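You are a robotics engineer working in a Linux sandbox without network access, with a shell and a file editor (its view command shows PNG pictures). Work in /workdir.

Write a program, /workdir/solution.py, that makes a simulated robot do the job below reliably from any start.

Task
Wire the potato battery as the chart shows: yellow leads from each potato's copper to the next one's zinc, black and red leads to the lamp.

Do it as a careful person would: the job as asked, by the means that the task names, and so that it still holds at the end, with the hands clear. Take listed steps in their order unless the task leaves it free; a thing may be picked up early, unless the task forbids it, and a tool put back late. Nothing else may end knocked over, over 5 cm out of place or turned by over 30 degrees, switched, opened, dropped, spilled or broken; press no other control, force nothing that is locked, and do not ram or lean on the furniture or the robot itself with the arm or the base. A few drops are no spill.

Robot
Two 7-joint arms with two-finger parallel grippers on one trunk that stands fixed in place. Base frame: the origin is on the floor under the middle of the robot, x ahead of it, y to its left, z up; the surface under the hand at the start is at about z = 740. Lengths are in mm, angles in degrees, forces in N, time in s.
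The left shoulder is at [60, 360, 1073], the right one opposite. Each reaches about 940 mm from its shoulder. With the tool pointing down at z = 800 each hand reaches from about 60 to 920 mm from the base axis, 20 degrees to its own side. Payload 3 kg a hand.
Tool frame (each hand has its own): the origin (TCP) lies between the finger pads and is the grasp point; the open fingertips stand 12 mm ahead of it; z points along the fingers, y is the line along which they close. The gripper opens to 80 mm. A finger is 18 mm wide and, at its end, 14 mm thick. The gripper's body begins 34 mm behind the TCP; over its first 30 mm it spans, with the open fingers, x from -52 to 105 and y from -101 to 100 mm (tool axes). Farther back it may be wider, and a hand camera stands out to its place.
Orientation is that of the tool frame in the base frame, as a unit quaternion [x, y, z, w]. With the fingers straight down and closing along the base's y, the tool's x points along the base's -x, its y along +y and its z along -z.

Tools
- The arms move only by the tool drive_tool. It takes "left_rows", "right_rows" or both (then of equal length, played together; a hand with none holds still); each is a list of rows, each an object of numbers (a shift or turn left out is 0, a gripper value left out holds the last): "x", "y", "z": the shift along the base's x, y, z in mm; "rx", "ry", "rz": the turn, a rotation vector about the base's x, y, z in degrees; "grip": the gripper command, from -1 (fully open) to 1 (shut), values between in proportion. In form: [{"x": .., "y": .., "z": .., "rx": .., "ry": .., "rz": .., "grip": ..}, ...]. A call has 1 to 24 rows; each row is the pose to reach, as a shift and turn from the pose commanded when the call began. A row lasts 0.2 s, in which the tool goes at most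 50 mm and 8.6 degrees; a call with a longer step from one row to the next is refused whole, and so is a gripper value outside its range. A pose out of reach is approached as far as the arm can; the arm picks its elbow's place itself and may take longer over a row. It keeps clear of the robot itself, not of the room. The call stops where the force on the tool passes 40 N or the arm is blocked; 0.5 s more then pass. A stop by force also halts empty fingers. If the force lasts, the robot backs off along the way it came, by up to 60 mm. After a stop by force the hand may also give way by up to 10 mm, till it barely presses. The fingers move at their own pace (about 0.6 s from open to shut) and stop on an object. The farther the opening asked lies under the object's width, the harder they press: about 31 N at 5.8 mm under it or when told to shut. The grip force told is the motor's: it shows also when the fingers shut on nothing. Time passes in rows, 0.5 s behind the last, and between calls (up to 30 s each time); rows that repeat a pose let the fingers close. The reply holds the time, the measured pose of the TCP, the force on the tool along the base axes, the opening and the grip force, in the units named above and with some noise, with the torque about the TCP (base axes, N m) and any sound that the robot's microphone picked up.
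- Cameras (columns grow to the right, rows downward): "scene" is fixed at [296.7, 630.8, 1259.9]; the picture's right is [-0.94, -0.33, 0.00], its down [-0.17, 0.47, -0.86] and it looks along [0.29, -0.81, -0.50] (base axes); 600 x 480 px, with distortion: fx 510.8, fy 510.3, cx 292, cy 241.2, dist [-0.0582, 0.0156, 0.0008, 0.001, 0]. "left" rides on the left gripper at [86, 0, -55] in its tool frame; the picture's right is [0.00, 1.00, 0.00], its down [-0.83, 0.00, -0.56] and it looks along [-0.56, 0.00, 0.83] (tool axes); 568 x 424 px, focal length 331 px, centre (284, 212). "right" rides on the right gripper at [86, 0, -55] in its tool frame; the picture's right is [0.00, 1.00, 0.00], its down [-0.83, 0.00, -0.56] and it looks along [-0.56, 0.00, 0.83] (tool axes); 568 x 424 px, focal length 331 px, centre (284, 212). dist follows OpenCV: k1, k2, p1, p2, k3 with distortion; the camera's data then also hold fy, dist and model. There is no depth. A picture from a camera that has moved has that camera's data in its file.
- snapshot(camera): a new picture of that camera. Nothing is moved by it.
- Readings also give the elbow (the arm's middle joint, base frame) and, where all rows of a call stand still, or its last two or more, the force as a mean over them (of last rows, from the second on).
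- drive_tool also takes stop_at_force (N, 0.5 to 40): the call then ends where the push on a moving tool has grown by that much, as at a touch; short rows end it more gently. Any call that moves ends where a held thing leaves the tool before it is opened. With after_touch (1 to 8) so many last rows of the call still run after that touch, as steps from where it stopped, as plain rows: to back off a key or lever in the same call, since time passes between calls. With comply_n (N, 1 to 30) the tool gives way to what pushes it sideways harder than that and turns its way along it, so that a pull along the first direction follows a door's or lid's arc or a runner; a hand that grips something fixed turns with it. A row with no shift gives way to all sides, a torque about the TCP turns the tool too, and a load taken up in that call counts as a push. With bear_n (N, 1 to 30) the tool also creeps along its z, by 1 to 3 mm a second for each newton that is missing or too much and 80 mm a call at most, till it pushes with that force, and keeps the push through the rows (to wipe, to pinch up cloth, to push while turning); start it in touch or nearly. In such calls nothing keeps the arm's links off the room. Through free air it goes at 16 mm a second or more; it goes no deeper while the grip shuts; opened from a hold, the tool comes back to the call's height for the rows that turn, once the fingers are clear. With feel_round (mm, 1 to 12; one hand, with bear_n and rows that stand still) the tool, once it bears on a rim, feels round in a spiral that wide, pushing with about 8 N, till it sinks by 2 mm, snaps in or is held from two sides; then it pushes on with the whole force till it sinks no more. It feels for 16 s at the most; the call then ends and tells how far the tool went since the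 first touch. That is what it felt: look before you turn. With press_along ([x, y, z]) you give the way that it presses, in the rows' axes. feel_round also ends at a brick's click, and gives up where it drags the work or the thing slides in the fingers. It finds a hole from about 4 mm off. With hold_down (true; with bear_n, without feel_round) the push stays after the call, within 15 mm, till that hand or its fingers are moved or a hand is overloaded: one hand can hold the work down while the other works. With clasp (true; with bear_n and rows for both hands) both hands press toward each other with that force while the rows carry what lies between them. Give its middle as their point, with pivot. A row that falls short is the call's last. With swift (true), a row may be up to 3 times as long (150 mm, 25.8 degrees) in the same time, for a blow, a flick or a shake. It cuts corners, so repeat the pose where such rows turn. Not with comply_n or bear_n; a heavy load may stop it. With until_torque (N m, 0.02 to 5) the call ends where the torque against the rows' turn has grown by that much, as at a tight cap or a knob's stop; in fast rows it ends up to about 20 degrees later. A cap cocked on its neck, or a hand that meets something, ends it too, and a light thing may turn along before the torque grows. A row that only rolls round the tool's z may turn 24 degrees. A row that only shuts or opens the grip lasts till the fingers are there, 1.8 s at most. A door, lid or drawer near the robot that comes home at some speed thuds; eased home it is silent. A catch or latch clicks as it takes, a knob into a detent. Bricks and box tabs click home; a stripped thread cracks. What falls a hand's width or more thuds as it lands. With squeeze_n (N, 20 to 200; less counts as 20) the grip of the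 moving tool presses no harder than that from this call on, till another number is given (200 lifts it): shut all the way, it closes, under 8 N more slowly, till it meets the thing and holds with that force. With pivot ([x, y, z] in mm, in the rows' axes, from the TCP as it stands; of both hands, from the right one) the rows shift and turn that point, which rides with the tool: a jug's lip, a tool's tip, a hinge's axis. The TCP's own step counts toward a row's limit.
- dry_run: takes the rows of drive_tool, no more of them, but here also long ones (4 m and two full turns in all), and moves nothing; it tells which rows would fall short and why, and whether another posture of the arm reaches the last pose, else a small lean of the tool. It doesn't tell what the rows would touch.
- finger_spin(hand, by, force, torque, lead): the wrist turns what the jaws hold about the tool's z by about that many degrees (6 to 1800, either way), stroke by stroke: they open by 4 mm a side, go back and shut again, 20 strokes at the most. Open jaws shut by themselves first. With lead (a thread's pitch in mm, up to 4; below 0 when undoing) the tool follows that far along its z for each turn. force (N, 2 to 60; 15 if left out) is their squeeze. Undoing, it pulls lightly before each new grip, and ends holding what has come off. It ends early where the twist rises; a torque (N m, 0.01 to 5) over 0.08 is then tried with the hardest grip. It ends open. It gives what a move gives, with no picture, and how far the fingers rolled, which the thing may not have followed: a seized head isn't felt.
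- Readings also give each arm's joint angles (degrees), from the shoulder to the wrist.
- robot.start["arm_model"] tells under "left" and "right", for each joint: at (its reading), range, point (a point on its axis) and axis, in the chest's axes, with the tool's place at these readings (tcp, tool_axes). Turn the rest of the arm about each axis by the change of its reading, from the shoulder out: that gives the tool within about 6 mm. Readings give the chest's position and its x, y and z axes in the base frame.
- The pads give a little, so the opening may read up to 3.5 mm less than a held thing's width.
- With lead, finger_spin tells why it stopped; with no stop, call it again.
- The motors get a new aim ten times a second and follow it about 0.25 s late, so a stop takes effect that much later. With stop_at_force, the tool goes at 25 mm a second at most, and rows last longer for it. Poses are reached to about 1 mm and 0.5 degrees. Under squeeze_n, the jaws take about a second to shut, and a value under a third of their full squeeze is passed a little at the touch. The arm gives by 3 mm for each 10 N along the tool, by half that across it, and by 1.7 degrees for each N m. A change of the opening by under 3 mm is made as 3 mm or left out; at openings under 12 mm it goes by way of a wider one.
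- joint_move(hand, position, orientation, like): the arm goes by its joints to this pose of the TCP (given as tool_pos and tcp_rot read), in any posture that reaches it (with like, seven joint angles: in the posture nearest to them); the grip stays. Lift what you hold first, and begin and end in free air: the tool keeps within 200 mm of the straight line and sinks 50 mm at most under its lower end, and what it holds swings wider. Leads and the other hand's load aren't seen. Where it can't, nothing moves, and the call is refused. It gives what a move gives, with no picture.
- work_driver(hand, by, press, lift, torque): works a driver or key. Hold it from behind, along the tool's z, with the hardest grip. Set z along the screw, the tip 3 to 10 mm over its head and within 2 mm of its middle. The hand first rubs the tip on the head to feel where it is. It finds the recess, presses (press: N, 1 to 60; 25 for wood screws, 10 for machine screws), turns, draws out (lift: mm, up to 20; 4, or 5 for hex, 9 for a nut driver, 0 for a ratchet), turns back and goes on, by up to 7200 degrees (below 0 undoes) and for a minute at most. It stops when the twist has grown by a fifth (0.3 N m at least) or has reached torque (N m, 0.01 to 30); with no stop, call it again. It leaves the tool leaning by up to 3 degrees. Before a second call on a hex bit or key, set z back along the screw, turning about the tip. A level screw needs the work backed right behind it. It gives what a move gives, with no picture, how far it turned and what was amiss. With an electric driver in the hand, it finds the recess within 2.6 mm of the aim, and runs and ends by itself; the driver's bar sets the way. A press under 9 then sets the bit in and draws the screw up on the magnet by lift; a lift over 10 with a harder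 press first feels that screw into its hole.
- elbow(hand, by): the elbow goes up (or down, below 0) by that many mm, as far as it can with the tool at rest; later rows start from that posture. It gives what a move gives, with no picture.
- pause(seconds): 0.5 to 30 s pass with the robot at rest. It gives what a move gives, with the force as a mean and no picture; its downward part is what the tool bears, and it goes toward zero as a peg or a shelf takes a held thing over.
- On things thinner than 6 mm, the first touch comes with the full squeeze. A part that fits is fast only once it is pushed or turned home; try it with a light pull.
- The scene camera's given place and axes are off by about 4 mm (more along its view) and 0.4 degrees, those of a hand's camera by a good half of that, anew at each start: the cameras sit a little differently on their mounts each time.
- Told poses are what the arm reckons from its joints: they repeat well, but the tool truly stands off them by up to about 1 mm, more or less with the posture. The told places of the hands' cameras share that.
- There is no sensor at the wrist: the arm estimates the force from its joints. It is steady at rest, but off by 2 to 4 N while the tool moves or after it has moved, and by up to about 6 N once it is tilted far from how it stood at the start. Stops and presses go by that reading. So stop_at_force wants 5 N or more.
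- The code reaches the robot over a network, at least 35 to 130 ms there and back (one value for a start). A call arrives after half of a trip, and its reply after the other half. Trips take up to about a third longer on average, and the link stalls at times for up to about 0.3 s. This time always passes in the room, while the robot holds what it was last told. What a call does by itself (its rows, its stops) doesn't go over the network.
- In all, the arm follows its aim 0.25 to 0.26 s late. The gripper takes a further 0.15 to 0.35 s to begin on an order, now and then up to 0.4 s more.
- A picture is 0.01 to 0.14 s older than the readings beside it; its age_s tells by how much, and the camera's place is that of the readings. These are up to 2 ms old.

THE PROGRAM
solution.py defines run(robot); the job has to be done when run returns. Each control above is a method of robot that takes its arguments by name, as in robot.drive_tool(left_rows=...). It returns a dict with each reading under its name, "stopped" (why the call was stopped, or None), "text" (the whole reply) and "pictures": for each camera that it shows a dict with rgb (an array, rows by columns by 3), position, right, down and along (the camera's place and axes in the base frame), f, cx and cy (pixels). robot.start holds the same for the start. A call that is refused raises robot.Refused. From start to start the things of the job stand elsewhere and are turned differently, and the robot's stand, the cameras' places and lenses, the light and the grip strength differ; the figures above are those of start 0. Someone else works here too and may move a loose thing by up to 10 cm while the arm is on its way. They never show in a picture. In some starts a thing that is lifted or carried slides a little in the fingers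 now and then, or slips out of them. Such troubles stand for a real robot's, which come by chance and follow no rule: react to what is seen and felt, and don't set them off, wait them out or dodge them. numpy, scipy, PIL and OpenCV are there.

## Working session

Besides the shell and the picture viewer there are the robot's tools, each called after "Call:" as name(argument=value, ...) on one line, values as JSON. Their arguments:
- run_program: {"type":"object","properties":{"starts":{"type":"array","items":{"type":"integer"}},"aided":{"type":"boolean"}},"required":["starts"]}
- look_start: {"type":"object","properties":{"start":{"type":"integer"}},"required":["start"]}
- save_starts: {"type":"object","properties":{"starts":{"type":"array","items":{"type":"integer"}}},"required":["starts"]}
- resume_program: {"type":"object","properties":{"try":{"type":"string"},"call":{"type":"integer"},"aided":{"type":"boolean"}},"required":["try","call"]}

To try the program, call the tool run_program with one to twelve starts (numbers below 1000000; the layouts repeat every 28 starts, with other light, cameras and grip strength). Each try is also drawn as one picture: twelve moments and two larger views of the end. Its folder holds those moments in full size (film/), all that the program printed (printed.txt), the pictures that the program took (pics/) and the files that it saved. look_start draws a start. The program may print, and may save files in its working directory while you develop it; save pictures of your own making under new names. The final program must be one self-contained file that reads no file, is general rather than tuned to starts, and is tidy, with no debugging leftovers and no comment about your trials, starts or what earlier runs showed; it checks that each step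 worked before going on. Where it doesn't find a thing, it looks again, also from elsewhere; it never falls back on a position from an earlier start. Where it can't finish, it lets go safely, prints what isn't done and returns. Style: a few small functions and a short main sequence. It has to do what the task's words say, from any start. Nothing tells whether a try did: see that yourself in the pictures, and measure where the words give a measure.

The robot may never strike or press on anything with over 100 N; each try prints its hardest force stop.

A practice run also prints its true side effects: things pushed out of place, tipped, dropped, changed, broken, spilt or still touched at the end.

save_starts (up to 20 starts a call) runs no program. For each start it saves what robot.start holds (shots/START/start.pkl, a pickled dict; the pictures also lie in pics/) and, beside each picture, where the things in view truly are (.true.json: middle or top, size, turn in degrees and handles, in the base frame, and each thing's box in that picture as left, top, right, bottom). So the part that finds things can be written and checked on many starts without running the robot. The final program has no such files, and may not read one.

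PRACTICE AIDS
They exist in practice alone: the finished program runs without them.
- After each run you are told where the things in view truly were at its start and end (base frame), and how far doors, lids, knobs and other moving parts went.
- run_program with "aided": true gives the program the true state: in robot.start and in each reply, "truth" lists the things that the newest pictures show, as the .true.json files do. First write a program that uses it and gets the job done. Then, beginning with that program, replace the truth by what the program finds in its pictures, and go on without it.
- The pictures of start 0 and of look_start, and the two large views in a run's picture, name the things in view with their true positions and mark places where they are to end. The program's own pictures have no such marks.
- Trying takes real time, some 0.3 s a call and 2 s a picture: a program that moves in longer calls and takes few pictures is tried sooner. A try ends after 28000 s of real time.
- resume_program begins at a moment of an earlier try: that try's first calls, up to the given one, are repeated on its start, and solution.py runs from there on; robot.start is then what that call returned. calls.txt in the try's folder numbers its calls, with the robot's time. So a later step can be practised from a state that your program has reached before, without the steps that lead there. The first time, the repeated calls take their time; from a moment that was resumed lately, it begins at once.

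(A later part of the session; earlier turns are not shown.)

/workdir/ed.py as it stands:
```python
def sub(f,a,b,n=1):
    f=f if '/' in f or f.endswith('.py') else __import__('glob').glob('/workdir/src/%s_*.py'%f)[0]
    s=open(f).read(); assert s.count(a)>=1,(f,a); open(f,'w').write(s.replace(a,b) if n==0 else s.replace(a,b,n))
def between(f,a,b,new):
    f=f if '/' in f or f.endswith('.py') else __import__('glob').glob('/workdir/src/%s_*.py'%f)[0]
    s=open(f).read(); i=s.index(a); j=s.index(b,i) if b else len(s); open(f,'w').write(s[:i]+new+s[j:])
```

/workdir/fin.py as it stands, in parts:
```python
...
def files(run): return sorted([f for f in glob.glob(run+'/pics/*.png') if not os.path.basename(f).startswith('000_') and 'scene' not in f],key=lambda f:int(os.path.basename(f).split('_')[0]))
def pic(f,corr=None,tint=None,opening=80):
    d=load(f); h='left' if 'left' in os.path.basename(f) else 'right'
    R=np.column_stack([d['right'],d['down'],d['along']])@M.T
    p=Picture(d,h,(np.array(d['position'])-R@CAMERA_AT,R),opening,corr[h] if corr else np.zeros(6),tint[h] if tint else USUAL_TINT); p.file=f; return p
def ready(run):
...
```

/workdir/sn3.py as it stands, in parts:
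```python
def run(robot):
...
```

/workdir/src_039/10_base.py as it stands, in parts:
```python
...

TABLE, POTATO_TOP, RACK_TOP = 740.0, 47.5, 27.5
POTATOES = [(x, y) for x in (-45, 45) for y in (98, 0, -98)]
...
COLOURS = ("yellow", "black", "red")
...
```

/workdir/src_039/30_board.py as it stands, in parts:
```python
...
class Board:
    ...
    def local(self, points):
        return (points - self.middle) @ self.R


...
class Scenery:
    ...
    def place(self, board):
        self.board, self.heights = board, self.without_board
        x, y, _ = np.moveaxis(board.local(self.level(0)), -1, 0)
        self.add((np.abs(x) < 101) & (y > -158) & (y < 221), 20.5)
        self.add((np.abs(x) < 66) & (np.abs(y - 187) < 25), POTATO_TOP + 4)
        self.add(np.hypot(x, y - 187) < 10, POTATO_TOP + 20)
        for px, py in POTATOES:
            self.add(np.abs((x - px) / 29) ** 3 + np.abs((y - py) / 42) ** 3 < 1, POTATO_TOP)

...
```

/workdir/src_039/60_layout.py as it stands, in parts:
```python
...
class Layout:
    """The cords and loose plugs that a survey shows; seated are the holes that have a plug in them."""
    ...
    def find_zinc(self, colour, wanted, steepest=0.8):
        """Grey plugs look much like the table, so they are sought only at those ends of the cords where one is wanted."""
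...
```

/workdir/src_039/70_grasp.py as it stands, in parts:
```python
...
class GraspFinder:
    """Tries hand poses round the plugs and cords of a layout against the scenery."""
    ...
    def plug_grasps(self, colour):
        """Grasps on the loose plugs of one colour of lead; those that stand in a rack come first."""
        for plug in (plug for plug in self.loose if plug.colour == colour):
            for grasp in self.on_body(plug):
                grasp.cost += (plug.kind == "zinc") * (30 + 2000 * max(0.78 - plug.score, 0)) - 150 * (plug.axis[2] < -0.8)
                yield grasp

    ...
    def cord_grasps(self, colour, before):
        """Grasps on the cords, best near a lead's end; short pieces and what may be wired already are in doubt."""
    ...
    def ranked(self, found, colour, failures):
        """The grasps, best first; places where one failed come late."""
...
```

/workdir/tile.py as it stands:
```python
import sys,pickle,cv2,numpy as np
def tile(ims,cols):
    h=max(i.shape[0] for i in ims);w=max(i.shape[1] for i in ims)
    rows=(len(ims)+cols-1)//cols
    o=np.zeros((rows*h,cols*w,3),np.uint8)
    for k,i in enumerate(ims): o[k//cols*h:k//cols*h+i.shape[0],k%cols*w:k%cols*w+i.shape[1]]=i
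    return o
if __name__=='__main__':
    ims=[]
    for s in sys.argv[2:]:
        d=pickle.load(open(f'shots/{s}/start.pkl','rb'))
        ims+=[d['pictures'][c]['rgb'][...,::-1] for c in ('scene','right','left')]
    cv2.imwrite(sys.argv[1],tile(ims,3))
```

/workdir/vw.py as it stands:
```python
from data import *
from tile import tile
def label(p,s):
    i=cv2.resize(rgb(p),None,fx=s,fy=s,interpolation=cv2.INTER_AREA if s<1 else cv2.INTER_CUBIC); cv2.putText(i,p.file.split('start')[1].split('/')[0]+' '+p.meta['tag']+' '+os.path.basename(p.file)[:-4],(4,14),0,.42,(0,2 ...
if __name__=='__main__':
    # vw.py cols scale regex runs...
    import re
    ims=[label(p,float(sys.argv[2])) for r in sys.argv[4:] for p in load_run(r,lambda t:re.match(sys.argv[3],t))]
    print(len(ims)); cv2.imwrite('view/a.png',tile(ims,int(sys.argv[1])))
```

View /workdir/view/a.png

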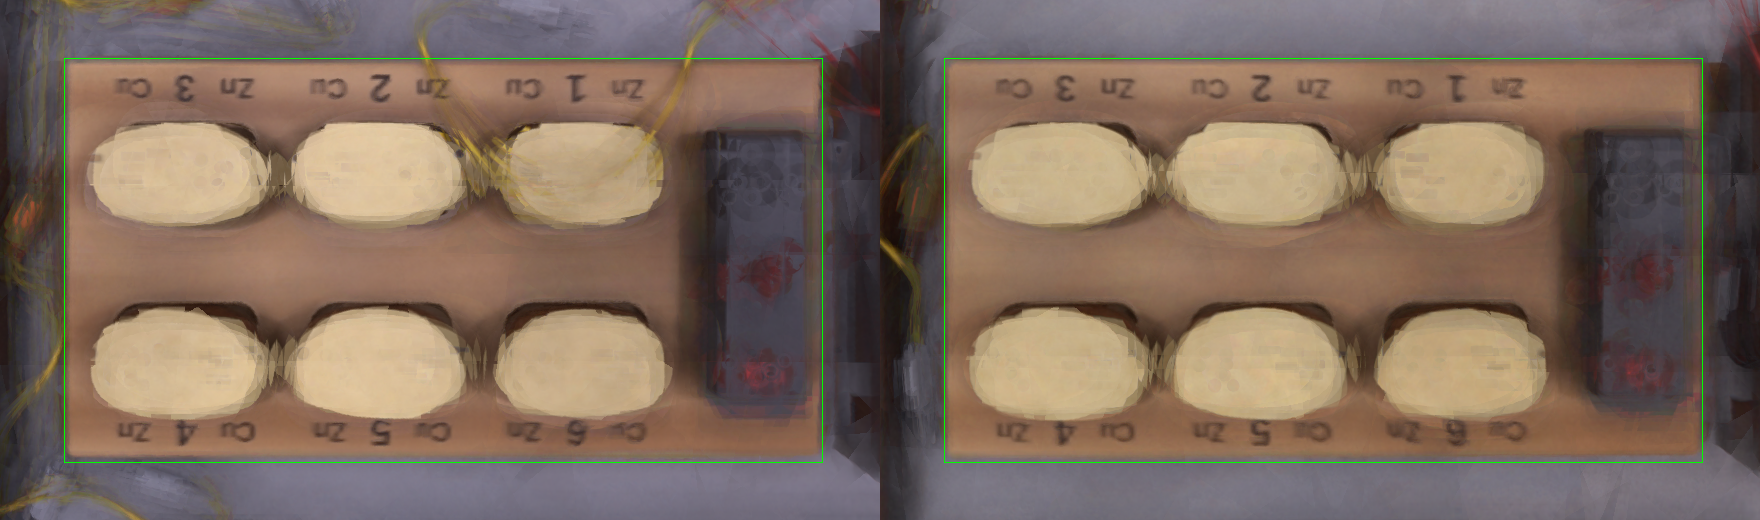

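```bash
cd /workdir && cat lay.py | head -50; cat > /tmp/e.py <<'E'
import sys,glob; sys.path.insert(0,'/workdir')
from ed import *
for f in ('10','30'): sub(f,'RACK_TOP','WOOD_TOP',0)
sub('30','(y < 221), 20.5)','(y < 221), WOOD_TOP)')
E
python /tmp/e.py; grep -n "WOOD_TOP\|RACK_TOP" src/*.py *.py | grep -v "^solution\|^final" | cut -c1-170
cat > t88.py <<'E'
from fin import *
import re
def one(run):
    cv2.setNumThreads(1); global WOOD_TOP
    sc,c,t=ready(run); P=[pic(f,c,t) for f in files(run)[33:54]]; s=run[5:]+' L%d'%(int(run[-3:])%28)
    import devlib
    for top in (20.5,27.5):
        devlib.WOOD_TOP=top; sc.place(sc.board); L=Layout(P,sc,np.zeros((0,3))); L.find_zinc('yellow',sc.is_hemmed_in); F=GraspFinder(L)
        s+='\n   %.1f'%top
        for col in COLOURS:
            G=F.ranked([*F.plug_grasps(col),*F.cord_grasps(col,L.cords['yellow'])],col,[])
            s+=' | %s n%d'%(col[0],len(G))+''.join(' %s%s %.0f o%d'%(g.plug.kind[0] if g.plug else '',sc.local(g.target).round().astype(int),g.cost,g.opening) for g in G[:1])
            if col=='yellow': s+=' hem%d'%sum(sc.local(g.target)[0]>85 and sc.local(g.target)[0]<165 and abs(sc.local(g.target)[1]-20)<190 for g in G)
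    return s
if __name__=='__main__':
    runs={int(r[-3:])%28:r for r in sorted(glob.glob('runs/03[689]_start*'))}
    for s in mp.Pool(2).imap(one,[runs[k] for k in sorted(runs)]): print(s,flush=True)
E
time python t88.py
```

```text
< truncated: earlier output is in /tmp/bash_jobs.1000/5e28fc4ddb65/stdout >
 self.y - self.y[cell], yaw) < 1, WOOD_TOP)
src/30_board.py:177:        return self.point([self.x[cell], self.y[cell], WOOD_TOP - POTATO_TOP] + along)
038_start224 L0
   20.5 | y n400 [-109   18  -17] -18 o13 hem0 | b n400 b[-141  206  -41] 28 o21 | r n104 [-169  266  -44] 83 o21
   27.5 | y n400 [-109   18  -17] -16 o13 hem0 | b n400 b[-141  206  -41] 28 o21 | r n104 [-169  266  -44] 83 o21
039_start253 L1
   20.5 | y n400 [ 120 -142  -22] -210 o13 hem47 | b n400 b[-134   92  -41] -7 o21 | r n334 [ 92 300 -19] 33 o13
   27.5 | y n400 [ 120 -142  -22] -210 o13 hem30 | b n400 b[-134   92  -41] -7 o21 | r n331 [ 92 300 -19] 33 o13
039_start254 L2
   20.5 | y n400 [118 105 -27] -167 o21 hem92 | b n400 [-173  152  -42] 16 o13 | r n400 [-166  336  -42] 30 o13
   27.5 | y n400 [118 105 -27] -167 o21 hem41 | b n400 [-173  152  -42] 16 o13 | r n400 [-166  336  -42] 30 o13
039_start255 L3
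   20.5 | y n400 c[122 212 -41] -49 o30 hem0 | b n400 [-143  202  -39] 49 o13 | r n400 [  4 402 -46] 43 o13
   27.5 | y n400 c[122 212 -41] -49 o30 hem0 | b n400 [-143  202  -39] 49 o13 | r n400 [  4 402 -46] 43 o13
038_start228 L4
   20.5 | y n400 [  83 -167  -12] -207 o13 hem55 | b n400 b[-119  334  -41] 50 o30 | r n400 [-142  264  -41] 30 o13
   27.5 | y n400 [  77 -139  -16] -180 o32 hem41 | b n400 b[-119  334  -41] 50 o30 | r n400 [-142  264  -41] 30 o13
039_start257 L5
   20.5 | y n400 [ 118 -105  -22] -195 o13 hem151 | b n218 [119 143 -38] -56 o32 | r n210 [-106  155  -25] -10 o13
   27.5 | y n400 [ 118 -105  -22] -195 o13 hem100 | b n207 [ 25 204   6] 40 o21 | r n148 [-100  174  -18] 13 o13
038_start230 L6
   20.5 | y n400 [ 134 -200    6] -206 o13 hem25 | b n400 b[-158  270  -41] 17 o30 | r n268 [-134   62  -43] 21 o13
   27.5 | y n400 [ 134 -200    6] -206 o13 hem24 | b n400 b[-158  270  -41] 17 o30 | r n268 [-134   62  -43] 21 o13
039_start259 L7
   20.5 | y n400 [-90 -65  -9] -18 o13 hem0 | b n400 b[-127  348  -41] 2 o21 | r n356 [ 33 342 -38] 42 o13
   27.5 | y n400 [-90 -65  -9] -18 o13 hem0 | b n400 b[-127  348  -41] 2 o21 | r n356 [ 33 342 -38] 42 o13
036_start204 L8
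   20.5 | y n400 [  87 -173  -20] -197 o13 hem53 | b n400 [-162  122  -41] 43 o13 | r n309 [-97 345 -38] 30 o13
   27.5 | y n400 [110  -1 -20] -188 o21 hem22 | b n400 [-162  122  -41] 43 o13 | r n309 [-97 345 -38] 30 o13
039_start261 L9
   20.5 | y n400 c[ 125 -143  -41] -39 o30 hem12 | b n400 b[-175  192  -41] -14 o21 | r n322 r[142 305 -41] 4 o21
   27.5 | y n400 c[ 125 -143  -41] -209 o30 hem12 | b n400 b[-175  192  -41] -14 o21 | r n322 r[142 305 -41] 4 o21
039_start262 L10
   20.5 | y n400 [ 108 -230  -11] -21 o13 hem0 | b n400 b[-138  348  -41] 2 o21 | r n400 c[147 348 -41] 2 o21
   27.5 | y n400 [ 108 -230  -11] -21 o13 hem0 | b n400 b[-138  348  -41] 2 o21 | r n400 c[147 348 -41] 2 o21
039_start263 L11
   20.5 | y n400 [-106   67   -8] 8 o13 hem0 | b n400 b[-157  202  -41] 38 o21 | r n295 [134 333 -44] 35 o13
   27.5 | y n400 [-106   67   -8] 8 o13 hem0 | b n400 b[-157  202  -41] 38 o21 | r n293 [134 333 -44] 35 o13
038_start236 L12
   20.5 | y n400 [ 114 -123  -12] -157 o21 hem134 | b n400 [179 351 -46] 43 o13 | r n400 [ 44 391 -46] 43 o13
   27.5 | y n400 [ 114 -123  -12] -155 o21 hem109 | b n400 [179 351 -46] 43 o13 | r n400 [ 44 391 -46] 43 o13
039_start265 L13
   20.5 | y n400 [ 136 -107  -18] -171 o32 hem43 | b n400 b[-182  171  -41] -14 o21 | r n342 [-174  258  -35] 30 o13
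   27.5 | y n400 [ 136 -107  -18] -171 o32 hem42 | b n400 b[-182  171  -41] -14 o21 | r n342 [-174  258  -35] 30 o13
036_start210 L14
   20.5 | y n400 [ 89 187 -15] -186 o21 hem21 | b n400 [126 184 -42] -145 o21 | r n400 [-126  185  -41] 25 o13
   27.5 | y n400 [ 92 184 -16] -187 o21 hem15 | b n400 [124 184 -42] -46 o21 | r n400 [-126  185  -41] 25 o13
039_start267 L15
   20.5 | y n400 [ -57 -187  -19] -14 o13 hem0 | b n400 b[-169  225  -41] -14 o21 | r n400 [-39 363 -30] 30 o13
   27.5 | y n400 [ -57 -187  -19] -14 o13 hem0 | b n400 b[-169  225  -41] -14 o21 | r n400 [-39 363 -30] 30 o13
Still running in the background as job /tmp/bash_jobs.1000/5e28fc4ddb65 (pid 9989).
```

```bash
cd /workdir; cat /tmp/bash_jobs.1000/5e28fc4ddb65/rc; tail -n 40 /tmp/bash_jobs.1000/5e28fc4ddb65/stdout | cut -c1-170; cat /tmp/bash_jobs.1000/5e28fc4ddb65/stderr; diff -r src_039 src; cp final_039.py solution.py
```

```text
0
   27.5 | y n400 [ 92 184 -16] -187 o21 hem15 | b n400 [124 184 -42] -46 o21 | r n400 [-126  185  -41] 25 o13
039_start267 L15
   20.5 | y n400 [ -57 -187  -19] -14 o13 hem0 | b n400 b[-169  225  -41] -14 o21 | r n400 [-39 363 -30] 30 o13
   27.5 | y n400 [ -57 -187  -19] -14 o13 hem0 | b n400 b[-169  225  -41] -14 o21 | r n400 [-39 363 -30] 30 o13
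038_start240 L16
   20.5 | y n400 [ 138 -209  -17] -33 o13 hem0 | b n400 [ -68 -188  -18] 12 o13 | r n207 [103 327 -34] 58 o13
   27.5 | y n400 [ 138 -209  -17] -33 o13 hem0 | b n400 [ -68 -188  -18] 12 o13 | r n207 [103 327 -34] 58 o13
038_start241 L17
   20.5 | y n400 [  99 -101  -20] -204 o13 hem35 | b n400 b[-144  179  -41] -9 o21 | r n400 [-198   78  -44] 18 o13
   27.5 | y n400 [  97 -103  -18] -190 o13 hem15 | b n400 b[-144  179  -41] -9 o21 | r n400 [-198   78  -44] 18 o13
038_start214 L18
   20.5 | y n400 [ 102 -125  -20] -203 o13 hem33 | b n400 b[-120  347  -41] 2 o21 | r n94 [ 89 145 -16] -174 o13
   27.5 | y n400 [  94 -127  -19] -185 o13 hem12 | b n400 b[-120  347  -41] 2 o21 | r n56 [ 92 133 -14] -171 o13
036_start215 L19
   20.5 | y n400 c[129  41 -41] -47 o65 hem3 | b n400 [ 129 -127  -43] -100 o21 | r n384 [-102   56  -19] -20 o13
   27.5 | y n400 c[129  41 -41] -47 o65 hem3 | b n400 [ 127 -128  -42] -152 o21 | r n355 [-102   56  -19] -8 o13
038_start244 L20
   20.5 | y n400 [ 179 -234  -34] -14 o21 hem5 | b n286 [-171  118  -44] 21 o13 | r n386 c[  2 287  -9] -55 o21
   27.5 | y n400 [ 179 -234  -34] -14 o21 hem4 | b n287 [-171  118  -44] 21 o13 | r n386 c[  2 287  -9] -55 o21
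036_start217 L21
   20.5 | y n400 [  36 -180  -11] -184 o13 hem66 | b n400 [-118  399  -14] 58 o13 | r n300 r[-175  296  -41] 2 o21
   27.5 | y n400 [  35 -177  -12] -184 o13 hem37 | b n400 [-118  399  -14] 58 o13 | r n299 r[-175  296  -41] 2 o21
036_start218 L22
   20.5 | y n400 [110 -98 -22] -200 o13 hem65 | b n400 b[ 80 402 -41] 2 o21 | r n391 [-187  256  -43] 32 o13
   27.5 | y n400 [121 -91 -28] -195 o21 hem35 | b n400 b[ 80 402 -41] 2 o21 | r n391 [-187  256  -43] 32 o13
038_start247 L23
   20.5 | y n400 c[128 229 -41] -48 o30 hem0 | b n400 b[-130  363  -41] 2 o21 | r n242 [-173  133  -31] 43 o13
   27.5 | y n400 c[128 229 -41] -48 o30 hem0 | b n400 b[-130  363  -41] 2 o21 | r n242 [-173  133  -31] 43 o13
038_start220 L24
   20.5 | y n400 [-101  -89  -21] -15 o13 hem0 | b n400 b[-102  339  -41] 17 o30 | r n356 [ -8 363 -25] 43 o13
   27.5 | y n400 c[-161 -111  -41] -9 o21 hem0 | b n400 b[-102  339  -41] 17 o30 | r n356 [ -8 363 -25] 43 o13
038_start221 L25
   20.5 | y n400 [-124 -248  -14] 34 o13 hem0 | b n400 b[-107  334  -41] 2 o21 | r n298 [-192  152  -43] 16 o13
   27.5 | y n400 [-124 -248  -14] 34 o13 hem0 | b n400 b[-107  334  -41] 2 o21 | r n298 [-192  152  -43] 16 o13
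039_start250 L26
   20.5 | y n400 z[ -14 -203   -8] -75 o21 hem0 | b n400 [-175  341  -44] 32 o13 | r n386 [-202  226  -42] 16 o13
   27.5 | y n400 z[ -14 -203   -8] -75 o21 hem0 | b n400 [-175  341  -44] 32 o13 | r n386 [-202  226  -42] 16 o13
039_start251 L27
   20.5 | y n400 [ -96 -159  -20] -184 o13 hem0 | b n400 [-140    8  -41] 47 o13 | r n400 c[ 19 342 -41] 17 o30
   27.5 | y n400 [-100 -158  -17] -179 o13 hem0 | b n400 [-140    8  -41] 47 o13 | r n400 c[ 19 342 -41] 17 o30

real	14m51.737s
user	28m30.905s
sys	0m4.905s
diff -r src_039/10_base.py src/10_base.py
25c25
< TABLE, POTATO_TOP, RACK_TOP = 740.0, 47.5, 27.5
---
> TABLE, POTATO_TOP, WOOD_TOP = 740.0, 47.5, 27.5
diff -r src_039/30_board.py src/30_board.py
148c148
<         self.add((np.abs(x) < 101) & (y > -158) & (y < 221), 20.5)
---
>         self.add((np.abs(x) < 101) & (y > -158) & (y < 221), WOOD_TOP)
162c162
<         wood = share(pictures, lambda p: (p.warm > 0.17) & (p.warm < 0.6) & (p.yellow < 0.75 * p.warm + 0.05), self.level(RACK_TOP))
---
>         wood = share(pictures, lambda p: (p.warm > 0.17) & (p.warm < 0.6) & (p.yellow < 0.75 * p.warm + 0.05), self.level(WOOD_TOP))
175c175
<         self.add(outline(self.x - self.x[cell], self.y - self.y[cell], yaw) < 1, RACK_TOP)
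---
>         self.add(outline(self.x - self.x[cell], self.y - self.y[cell], yaw) < 1, WOOD_TOP)
177c177
<         return self.point([self.x[cell], self.y[cell], RACK_TOP - POTATO_TOP] + along)
---
>         return self.point([self.x[cell], self.y[cell], WOOD_TOP - POTATO_TOP] + along)
```

```bash
cd /workdir && diff -r src src_039; cmp solution.py final_039.py && echo same; cat src/75_take.py; cat src/95_main.py
```

```text
diff -r src/10_base.py src_039/10_base.py
25c25
< TABLE, POTATO_TOP, WOOD_TOP = 740.0, 47.5, 27.5
---
> TABLE, POTATO_TOP, RACK_TOP = 740.0, 47.5, 27.5
diff -r src/30_board.py src_039/30_board.py
148c148
<         self.add((np.abs(x) < 101) & (y > -158) & (y < 221), WOOD_TOP)
---
>         self.add((np.abs(x) < 101) & (y > -158) & (y < 221), 20.5)
162c162
<         wood = share(pictures, lambda p: (p.warm > 0.17) & (p.warm < 0.6) & (p.yellow < 0.75 * p.warm + 0.05), self.level(WOOD_TOP))
---
>         wood = share(pictures, lambda p: (p.warm > 0.17) & (p.warm < 0.6) & (p.yellow < 0.75 * p.warm + 0.05), self.level(RACK_TOP))
175c175
<         self.add(outline(self.x - self.x[cell], self.y - self.y[cell], yaw) < 1, WOOD_TOP)
---
>         self.add(outline(self.x - self.x[cell], self.y - self.y[cell], yaw) < 1, RACK_TOP)
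177c177
<         return self.point([self.x[cell], self.y[cell], WOOD_TOP - POTATO_TOP] + along)
---
>         return self.point([self.x[cell], self.y[cell], RACK_TOP - POTATO_TOP] + along)
same


# ---------------------------------------------------------------- getting ready

def rest(hand):
    return np.array([360.0, 530 * SIDE[hand], 1070]), frame(-Z, -X)


def find_board(rig):
    """The middle of the potatoes, looked for from one place after another."""
    for shift in ([0, 0, 0], [100, 0, 30], [0, 150, 30], [0, -150, 30], [-80, 0, 30]):
        eyes = {"left": np.array([430.0, 100, 1160]) + shift, "right": np.array([430.0, -260, 1160]) + shift}
        rig.move({hand: viewpoint(eye, eye + [110, -40 * SIDE[hand], -420], -X) for hand, eye in eyes.items()})
        middle = rough_board([rig.look(hand) for hand in HANDS])
        if middle is not None:
            return middle
    raise Setback("the board was not seen")


def circle_board(rig, hand, middle):
    """Pictures of the potatoes from several sides, for the camera's calibration."""
    side, pictures = SIDE[hand], []
    rig.move({OTHER[hand]: rest(OTHER[hand])})
    for bearing, radius in ((120, 60), (75, 170), (30, 30), (140, 40), (215, 150)):
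        outward, target = turn(Z, side * bearing) @ X, middle + 30 * side * Y
        rig.move({hand: rig.within_reach(hand, viewpoint(target + radius * outward + 230 * Z, target + 20 * outward, outward))})
        pictures.append(rig.look(hand))
    return pictures


def get_ready(rig, aside):
    """Calibrates the cameras and maps what stands on the table; the views are set aside by some way."""
    middle = find_board(rig)
    overview = survey(rig, middle + aside * Y)
    pictures = overview + [picture for hand in HANDS for picture in circle_board(rig, hand, middle + aside * Y)]
    rig.tint = {hand: tint_of([p for p in pictures if p.hand == hand]) for hand in HANDS}
    for picture in pictures:
        picture.tint = rig.tint[picture.hand]
    board, rig.correction = calibrate(pictures, middle)
    return Scenery(board, overview)


# ---------------------------------------------------------------- taking a lead up

def way_to(rig, scenery, hand, position, R):
    """The stations on the way from rest to a pose over the table: the hand turns well clear of chart and wall."""
    above = np.r_[position[:2], scenery.table + 320]
    clear = above - X * max(scenery.local(above)[0] - 70, 0)
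    return [rig.within_reach(hand, (clear, R)), rig.within_reach(hand, (above, R)), (position + 70 * Z, R), (position, R)]


def choose_grasp(rig, scenery, grasps, handicap):
    """The best grasp that one of the arms can make."""
    options = [(grasp.cost + handicap[hand] + max(stretch - 740, 0), grasp, hand)
               for grasp in grasps for hand in HANDS if (stretch := rig.stretch(hand, (grasp.position, grasp.R))) < 790]
    for _, grasp, hand in sorted(options, key=lambda option: option[0])[:80]:
        if rig.can_go(hand, way_to(rig, scenery, hand, grasp.position, grasp.R)):
            return grasp, hand
    raise Setback("no way was found to take hold of a lead")


def creep(rig, hand, goal, step, limit):
    """Goes straight to a point in short steps; tells whether it got there without meeting a force."""
    position, R = rig.aim[hand]
    count = int(np.linalg.norm(goal - position) / step) + 1
    for part in np.array_split(np.linspace(position, goal, count + 1)[1:], (count - 1) // 24 + 1):
        if rig.drive({hand: [(point, R) for point in part]}, stop_at_force=limit):
            return False
    return True


def still_there(picture, grasp, colour):
    """Whether a close picture shows the plug or the cord where the survey had it."""
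    image = plug_map(picture, grasp.plug.kind) if grasp.plug else cord_map(picture, colour)
    points = grasp.plug.at(np.array([-8.0, 0, 8])) if grasp.plug else grasp.target
    return picture.lookup(cv2.dilate(image, np.ones((11, 11))), points).mean() > 0.3


def close_on(rig, scenery, hand, grasp, colour):
    """Brings a hand down on a lead and closes it."""
    rig.grip(hand, grasp.opening)
    for station in way_to(rig, scenery, hand, grasp.position, grasp.R)[:-1]:
        rig.move({hand: station})
    if not still_there(rig.look(hand), grasp, colour):
        raise Setback("the lead is no longer where it was seen")
    reached = creep(rig, hand, grasp.position + 8 * Z, 20, 8)
    if not (reached and any(creep(rig, hand, grasp.position + rise * Z, 1.0, 18) for rise in (0 if grasp.plug else -0.7, 2.5))):
        rep(rig, hand, 'down %s' % (rig.pose(hand)[0] - grasp.position))  # dev
        raise Setback("the hand met something above the lead")
    try:
        width = rig.grip(hand, 0)
        note(rig, 'closed', width, rig.force(hand))  # dev
        if not (2 < width < max(grasp.opening - 10, 16) if grasp.plug else width < 5):
            raise Setback(f"the fingers missed their aim (they are {width} mm apart)")
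    except Setback:
        rig.grip(hand, grasp.opening)
        raise


def lift(rig, scenery, hand):
    """Raises a lead gently, away from the table's edges; one that is caught somewhere is set down again."""
    position, R = rig.aim[hand]
    x, y, _ = scenery.local(position)
    inward = scenery.point([(max(x, -75), y, 150 - POTATO_TOP), (np.clip(x, -60, 110), max(y, -370), 400 - POTATO_TOP)])
    stations = [position + 60 * Z, *(rig.within_reach(hand, (point, R))[0] for point in inward[int(x > -75):])]
    for count, goal in enumerate(stations):
        if not creep(rig, hand, goal, 20, 7):
            rep(rig, hand, 'lift')  # dev
            rig.look(hand)  # dev
            for station in [*stations[:count][::-1], position + 25 * Z]:
                creep(rig, hand, station, 20, 10)
            release(rig, scenery, hand)
            raise Setback("the lead got caught or slipped as it was lifted")
        rig.look(hand)  # dev


def release(rig, scenery, hand):
    """Lets go and draws back; above the plugs the fingers open wide, so that no cord stays hanging on them."""
    if rig.shut[hand] or rig.width(hand) < 10:
        rig.grip(hand, rig.width(hand) + 12)
    across_rows = abs(rig.aim[hand][1][:, 1] @ scenery.board.R[:, 0]) > 0.92
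    rig.shift(hand, max(scenery.table + (100 if across_rows else 120) - rig.aim[hand][0][2], 5) * Z, 15)
    rig.grip(hand, 80)
    rig.shift(hand, 45 * Z, 20)


def emptiest(scenery, things, strips):
    """Of some strips across the table, the one with the fewest things in it."""
    y = scenery.local(things)[:, 1]
    return min(strips, key=lambda strip: np.exp(-((y - strip) / 35) ** 2).sum())


def park(rig, scenery, hand, things):
    """Lays the lead in a hand out straight at that hand's end of the table."""
    y, R = emptiest(scenery, things, np.arange(380, 441, 10) if hand == "left" else np.arange(-325, -386, -10)), rest(hand)[1]
    hold_up(rig, scenery, hand)
    for x, height in ((-100, 480), (-100, 310), (10, 150)):
        rig.move({hand: (scenery.point([x, y, height - POTATO_TOP]), R)}, 25)
    spot = rig.within_reach(hand, (scenery.point([130, y, 48 - POTATO_TOP]), R))[0]
    creep(rig, hand, spot, 20, 8)
    release(rig, scenery, hand)
    return spot


def raise_over(rig, scenery, hand, anchor, leash):
    """Lifts the free end of a lead that is plugged in at the anchor, as high as the cord lets it without a pull."""
    outlet, start = anchor + (BODY + SLEEVE) * Z, rig.aim[hand][0] + 50 * Z
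    aside = -(max(scenery.local(anchor)[0], 0) + 10) * X - 45 * SIDE[hand] * Y
    top = outlet + aside + np.sqrt((0.86 * leash) ** 2 - aside @ aside) * Z
    for station in (start, (start + top) / 2, top):
        if not creep(rig, hand, station, 20, 7):
            raise Setback("the free end got caught or slipped as it was lifted")


def lay_in_front(rig, scenery, hand, anchor, leash, things):
    """Sets down the free end of a lead that is plugged in at the anchor towards the front, as far as the cord lets it."""
    near, outlet = np.clip(scenery.local(anchor)[1], -100, 130), anchor + (BODY + SLEEVE) * Z
    y = emptiest(scenery, things[scenery.local(things)[:, 0] < -100], near + np.array([0, -25, 25, -50, 50]))
    way = (scenery.point([-140, y, 0]) - outlet) * [1, 1, 0]
    spot = outlet + way * min(1, 0.8 * leash / np.linalg.norm(way))
    position, R = rig.aim[hand]
    rig.move({hand: (np.r_[(position[:2] + outlet[:2]) / 2, outlet[2] + min(110, 0.6 * leash)], level_with(R[:, 2], -Z) @ R)}, 25)
    for station in (spot + 45 * Z, spot + (-20 if scenery.local(spot)[0] < -120 else 25) * Z):
        if not creep(rig, hand, station, 20, 7):
            break
    release(rig, scenery, hand)
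    return spot


# ---------------------------------------------------------------- the job

class Job:
    """The wiring, with what is known of its state: the holes that have a plug in them, and those where it is home."""

    def __init__(self, rig, scenery):
        self.rig, self.scenery = rig, scenery
        self.filled, self.home, self.failures = set(), set(), []
        self.layout, self.anchor, self.leash, self.free_end = None, None, CORD, None
        self.unwired, self.other_cords, self.other_plugs = None, None, []

    @property
    def holes(self):
        return {name: self.scenery.board.point(local) for name, local in HOLES.items()}

    def seated(self):
        return np.reshape([self.holes[name] for name in self.filled], (-1, 3))

    def look_round(self, aside):
        """Surveys the table and checks that the plugs put in so far still stand in their holes."""
        rig, self.layout = self.rig, None
        rig.tag = 'survey'  # dev
        pictures = survey(rig, self.scenery.board.middle + aside * Y)
        rig.move({hand: rest(hand) for hand in HANDS})
        note(rig, 'drift', *[np.degrees(rig.joints(hand)).round() for hand in HANDS])  # dev
        for hand in HANDS:
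            rig.unwind(hand, rest(hand))
        note(rig, 'plain', *[np.degrees(rig.joints(hand)).round() for hand in HANDS], *[rig.pose(hand)[0] - rest(hand)[0] for hand in HANDS])  # dev
        self.scenery.place(follow_board(pictures, self.scenery.board))
        note(rig, 'board', *follow_board.last)  # dev
        self.layout = Layout(pictures, self.scenery, self.seated())
        if not self.filled:
            self.unwired = self.layout.cords["yellow"]
        for kind, name in (end for _, ends in LEADS for end in ends.items() if end[1] in self.filled):
            plug = self.layout.standing(self.holes[name], kind)
            note(rig, 'stands', name, plug.score, plug.at(BODY / 2)[2] - self.holes[name][2])  # dev
            if self.layout.is_empty(self.holes[name], kind, name in self.home and kind in LAMP_LEAD):
                note(rig, 'GONE', name)  # dev
                self.filled.discard(name)
                self.home.discard(name)
            elif plug.score > 0.6 and plug.at(BODY / 2)[2] > self.holes[name][2] + 3.5:
                note(rig, 'PROUD', name)  # dev
                self.home.discard(name)
        self.layout.seated = self.seated()

    def open_leads(self):
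        """The leads still to be done; those that are begun come first."""
        leads = [(colour, ends) for colour, ends in LEADS if not self.home.issuperset(ends.values())]
        return sorted(leads, key=lambda lead: self.filled.isdisjoint(lead[1].values()))

    def inserters(self, names):
        """The hands that reach these holes with ease, or else the one that reaches them best."""
        def stretch(hand):
            return max(self.rig.stretch(hand, (self.holes[name] + 40 * Z, upright(hand, self.scenery))) for name in names)

        return [hand for hand in HANDS if stretch(hand) < EASY_REACH - 25] or [min(HANDS, key=stretch)]

    def take(self, finder, grasps, colour, preferred, preference):
        """Closes a hand on the best of the grasps; returns the grasp and the hand."""
        handicap = {hand: preference * (hand not in preferred) for hand in HANDS}
        grasp, hand = choose_grasp(self.rig, self.scenery, finder.ranked(grasps, colour, self.failures), handicap)
        note(self.rig, 'GRASP', colour, hand, preferred, grasp.plug and grasp.plug.kind, self.scenery.local(grasp.target).round(), grasp.cost, 'o%d' % grasp.opening)  # dev
        self.failures.append((grasp.target, 15, 90))
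        close_on(self.rig, self.scenery, hand, grasp, colour)
        return grasp, hand

    def fetch(self, colour, ends):
        """Takes a lead off the table; returns the hand that then has one of its plugs along its axis, and the plug."""
        rig, scenery, inserters = self.rig, self.scenery, self.inserters(ends.values())
        if "zinc" in ends:
            self.layout.find_zinc(colour, scenery.is_hemmed_in)
        finder = GraspFinder(self.layout)
        self.other_cords, self.other_plugs = self.layout.cords["yellow"], [plug.middle for plug in self.layout.plugs]
        _, holder = self.take(finder, [*finder.plug_grasps(colour), *finder.cord_grasps(colour, self.unwired)], colour, inserters, 20)
        lift(rig, scenery, holder)
        while True:
            hold_up(rig, scenery, holder)
            holder = OTHER[holder]
            held = catch(rig, holder, find_hanging, colour, list(ends))
            take_over(rig, scenery, holder)
            if OTHER[holder] in inserters:
                return OTHER[holder], hand_over(rig, OTHER[holder], held)

    def seat(self, hand, held, name, partner=None):
        """Pushes the plug that a hand holds into its hole and lets go."""
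        rig, snaps = self.rig, self.rig.snaps
        carry_to(rig, self.scenery, hand, self.holes[name], partner)
        hole = find_way_in(rig, hand, self.scenery, held, self.holes[name])
        self.filled.add(name)
        self.anchor, self.leash = hole, CORD - 30
        if rig.snaps == snaps:
            push_home(rig, hand, 23)
        if rig.snaps > snaps or press_sleeve(rig, hand, hole):
            self.home.add(name)
        release(rig, self.scenery, hand)
        rig.look(hand)  # dev
        note(rig, 'SEATED' if name in self.home else 'UNSNAPPED', name)  # dev

    def wire(self, colour, ends):
        """Wires a loose lead: one hand catches the second plug and keeps it ready while the first goes in."""
        rig, scenery, thuds = self.rig, self.scenery, self.rig.thuds
        hand, first = self.fetch(colour, ends)
        helper = OTHER[hand]
        if rig.thuds > thuds:
            raise Setback("another lead fell off this one and must not get under the wiring")
        hold_up(rig, scenery, hand)
        second = catch(rig, helper, find_hanging, colour, [kind for kind in ends if kind != first.kind])
        swing_round(rig, scenery, helper, 380, 150 * SIDE[hand] * Y - 130 * Z)
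        self.seat(hand, first, ends[first.kind], helper)
        self.free_end = rig.aim[helper][0] * [1, 1, 0] + self.anchor * Z
        rig.shift(hand, 130 * Z + 20 * SIDE[hand] * Y)
        if os.path.exists('/workdir/DROP') and len(self.filled) == 13 and not self.__dict__.setdefault('dropped', []) and not self.dropped.append(1): rig.grip(helper, 40); raise Setback('DEV DROP')  # dev
        self.seat(hand, hand_over(rig, hand, second), ends[second.kind])

    def find_free_plug(self, colour, kind):
        """The free plug of the lead that is plugged in at the anchor: near where it was last, and not one that lay there before."""
        near, cord = self.anchor if self.free_end is None else self.free_end, self.layout.cords[colour]
        if kind == "zinc":
            self.layout.find_zinc(colour, lambda end: np.linalg.norm(end - near) < 200, steepest=1.0)
        else:
            self.layout.find_lying(kind, 0.8, steepest=1.0)

        def doubt(plug):
            unmoved = cKDTree(self.other_cords).query(cord[cord_distance(cord, plug.at(-24)) < 30])[0] < 2.5
            other = any(np.linalg.norm(plug.middle - middle) < 6 for middle in self.other_plugs) or unmoved.sum() > 0.6 * len(unmoved) + 1
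            return np.linalg.norm(plug.middle - near) + 400 * other + 60 * (plug.colour != colour) - 300 * min(plug.score, 0.85)

        plugs = [plug for plug in self.layout.plugs if plug.kind == kind and np.linalg.norm(plug.middle - self.anchor) < CORD + 30]
        note(self.rig, 'free', *[v for p in plugs for v in (self.scenery.local(p.middle).round(), p.score, p.colour, doubt(p))])  # dev
        if not plugs or min(map(doubt, plugs)) > 60:
            return None
        plug = min(plugs, key=doubt)
        plug = self.layout.with_cord(plug, (-1, 1), [colour])
        self.free_end = plug.middle
        return plug

    def finish(self, colour, kind, name):
        """Lifts the free end of a lead that is plugged in at the anchor, catches its plug and plugs it in."""
        rig, scenery, inserters = self.rig, self.scenery, self.inserters([name])
        plug, finder = self.find_free_plug(colour, kind), GraspFinder(self.layout)
        grasps = [*(finder.free_end_grasps(plug) if plug else ()), *finder.tether_grasps(colour, self.anchor, self.other_cords)]
        grasp, hand = self.take(finder, grasps, colour, inserters, 200)
        helper, self.leash = OTHER[hand], grasp.leash
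        raise_over(rig, scenery, hand, self.anchor, self.leash)
        if not (grasp.dangles and hand in inserters):
            raise Setback("the free end has to be laid down afresh")
        plug_side = np.sign(grasp.R[:, 0] @ (plug.at(-20) - grasp.target))
        rig.move({hand: (rig.aim[hand][0], frame(-Z, plug_side * SIDE[helper] * Y))})
        held = catch(rig, helper, find_dangling, kind, self.anchor[2] + BODY + SLEEVE)
        rig.grip(hand, 50)
        rig.shift(hand, 110 * SIDE[hand] * Y + 60 * Z, 25)
        rig.move({helper: beside(rig, helper, self.anchor + 50 * Z)}, 25)
        self.seat(hand, hand_over(rig, hand, held), name)

    def press_home(self, name):
        """Presses a plug home that stands proud in its hole."""
        rig, hand, hole = self.rig, self.inserters([name])[0], self.holes[name]
        rig.grip(hand, 22)
        for station in way_to(rig, self.scenery, hand, hole + (BODY + 26) * Z, upright(hand, self.scenery)):
            rig.move({hand: station})
        if press_sleeve(rig, hand, hole):
            self.home.add(name)
        release(rig, self.scenery, hand)
        if name not in self.home:
            raise Setback("a plug did not go home")

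    def advance(self, colour, ends):
        """Does what is left to do on one lead."""
        self.rig.tag = 'lead'  # dev
        missing = [(kind, name) for kind, name in ends.items() if name not in self.filled]
        standing = [name for name in ends.values() if name in self.filled]
        self.anchor = self.holes[standing[0]] if standing else None
        if not standing:
            self.wire(colour, ends)
        elif missing:
            self.finish(colour, *missing[0])
        else:
            self.press_home(next(name for name in standing if name not in self.home))
        self.free_end = None

    def let_go(self):
        """Sets down whatever the hands hold: in front of the board if it is plugged in, else at the table's end."""
        rig, scenery = self.rig, self.scenery
        other, keeper = sorted(HANDS, key=lambda hand: (rig.shut[hand], rig.has_plug(hand), rig.pose(hand)[0][2]))
        if not rig.shut[keeper]:
            return
        rise = scenery.table + 420 - rig.aim[other][0][2]
        if rig.shut[other] and self.anchor is None and rise > 0:
            rig.move({hand: (rig.aim[hand][0] + rise * Z, rig.aim[hand][1]) for hand in HANDS}, 25)
        self.clear_hand(other)
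        things = np.concatenate([*self.layout.cords.values(), np.repeat(scenery.rack_holes, 8, 0)])
        if self.anchor is None:
            self.failures.append((park(rig, scenery, keeper, things), 100, 60))
        else:
            self.free_end = lay_in_front(rig, scenery, keeper, self.anchor, self.leash, things)

    def clear_hand(self, hand):
        """Opens a hand and takes it back from whatever it was at."""
        rig = self.rig
        position, R = rig.aim[hand]
        if position[2] < self.scenery.table + 130:
            release(rig, self.scenery, hand)
        elif position[2] > self.scenery.table + 180 and rig.missed(hand, rest(hand)):
            rig.grip(hand, max(rig.width(hand), 50))
            attempt(rig, rig.shift, hand, -60 * R[:, 2], 20)
        rig.grip(hand, 80)
        withdraw(rig, self.scenery, hand)

    def clear_hands(self):
        for hand in sorted(HANDS, key=lambda hand: -self.rig.pose(hand)[0][2]):
            attempt(self.rig, self.clear_hand, hand)


def withdraw(rig, scenery, hand):
    """Takes an empty hand up and out to its resting place."""
    position, R = rig.aim[hand]
    above = rig.within_reach(hand, (np.r_[position[:2], max(position[2], scenery.table + 300)], R))[0]
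    for station in (position + min(above[2] - position[2], 70) * Z, above, np.r_[rest(hand)[0][:2], above[2]]):
        attempt(rig, rig.move, {hand: (station, R)})
    rig.unwind(hand, rest(hand))


def attempt(rig, step, *arguments):
    """Runs a step; returns its result (True if it has none), or None if it did not work or its pictures gave nothing to fit."""
    try:
        return step(*arguments) or True
    except (Setback, rig.robot.Refused, ValueError, IndexError) as trouble:
        print(f"{rig.state['t']:.0f} s: {trouble}")
        note(rig, 'SETBACK', trouble)  # dev
        return None


def work(job):
    """Wires lead after lead till a survey shows all plugs in their holes."""
    rig, setbacks = job.rig, 0
    while setbacks < PATIENCE:
        looked = attempt(rig, job.look_round, 35 * np.sin(2.4 * setbacks))
        if looked and not job.open_leads():
            return
        if not (looked and attempt(rig, job.advance, *job.open_leads()[0])):
            setbacks += 1
            rig.tag = 'undo'  # dev
            for hand in HANDS: rig.look(hand)  # dev
            attempt(rig, job.let_go)
        job.clear_hands()
        save_job(job)  # dev
        if os.path.exists('/workdir/STOP'): return  # dev


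def run(robot):
    rig = Rig(robot)
    record(rig)  # dev
    scenery = attempt(rig, get_ready, rig, 0) or attempt(rig, get_ready, rig, 25) or attempt(rig, get_ready, rig, -25)
    if not scenery:
        print("Not done: the board was not found, so no lead was wired")
        return
    job = Job(rig, scenery)
    save_state(rig, job.scenery)  # dev
    work(job)
    for colour, ends in job.open_leads():
        print(f"Not done: the {colour} lead between", " and ".join(ends.values()))
    note(rig, 'END', len(job.home))  # dev
```

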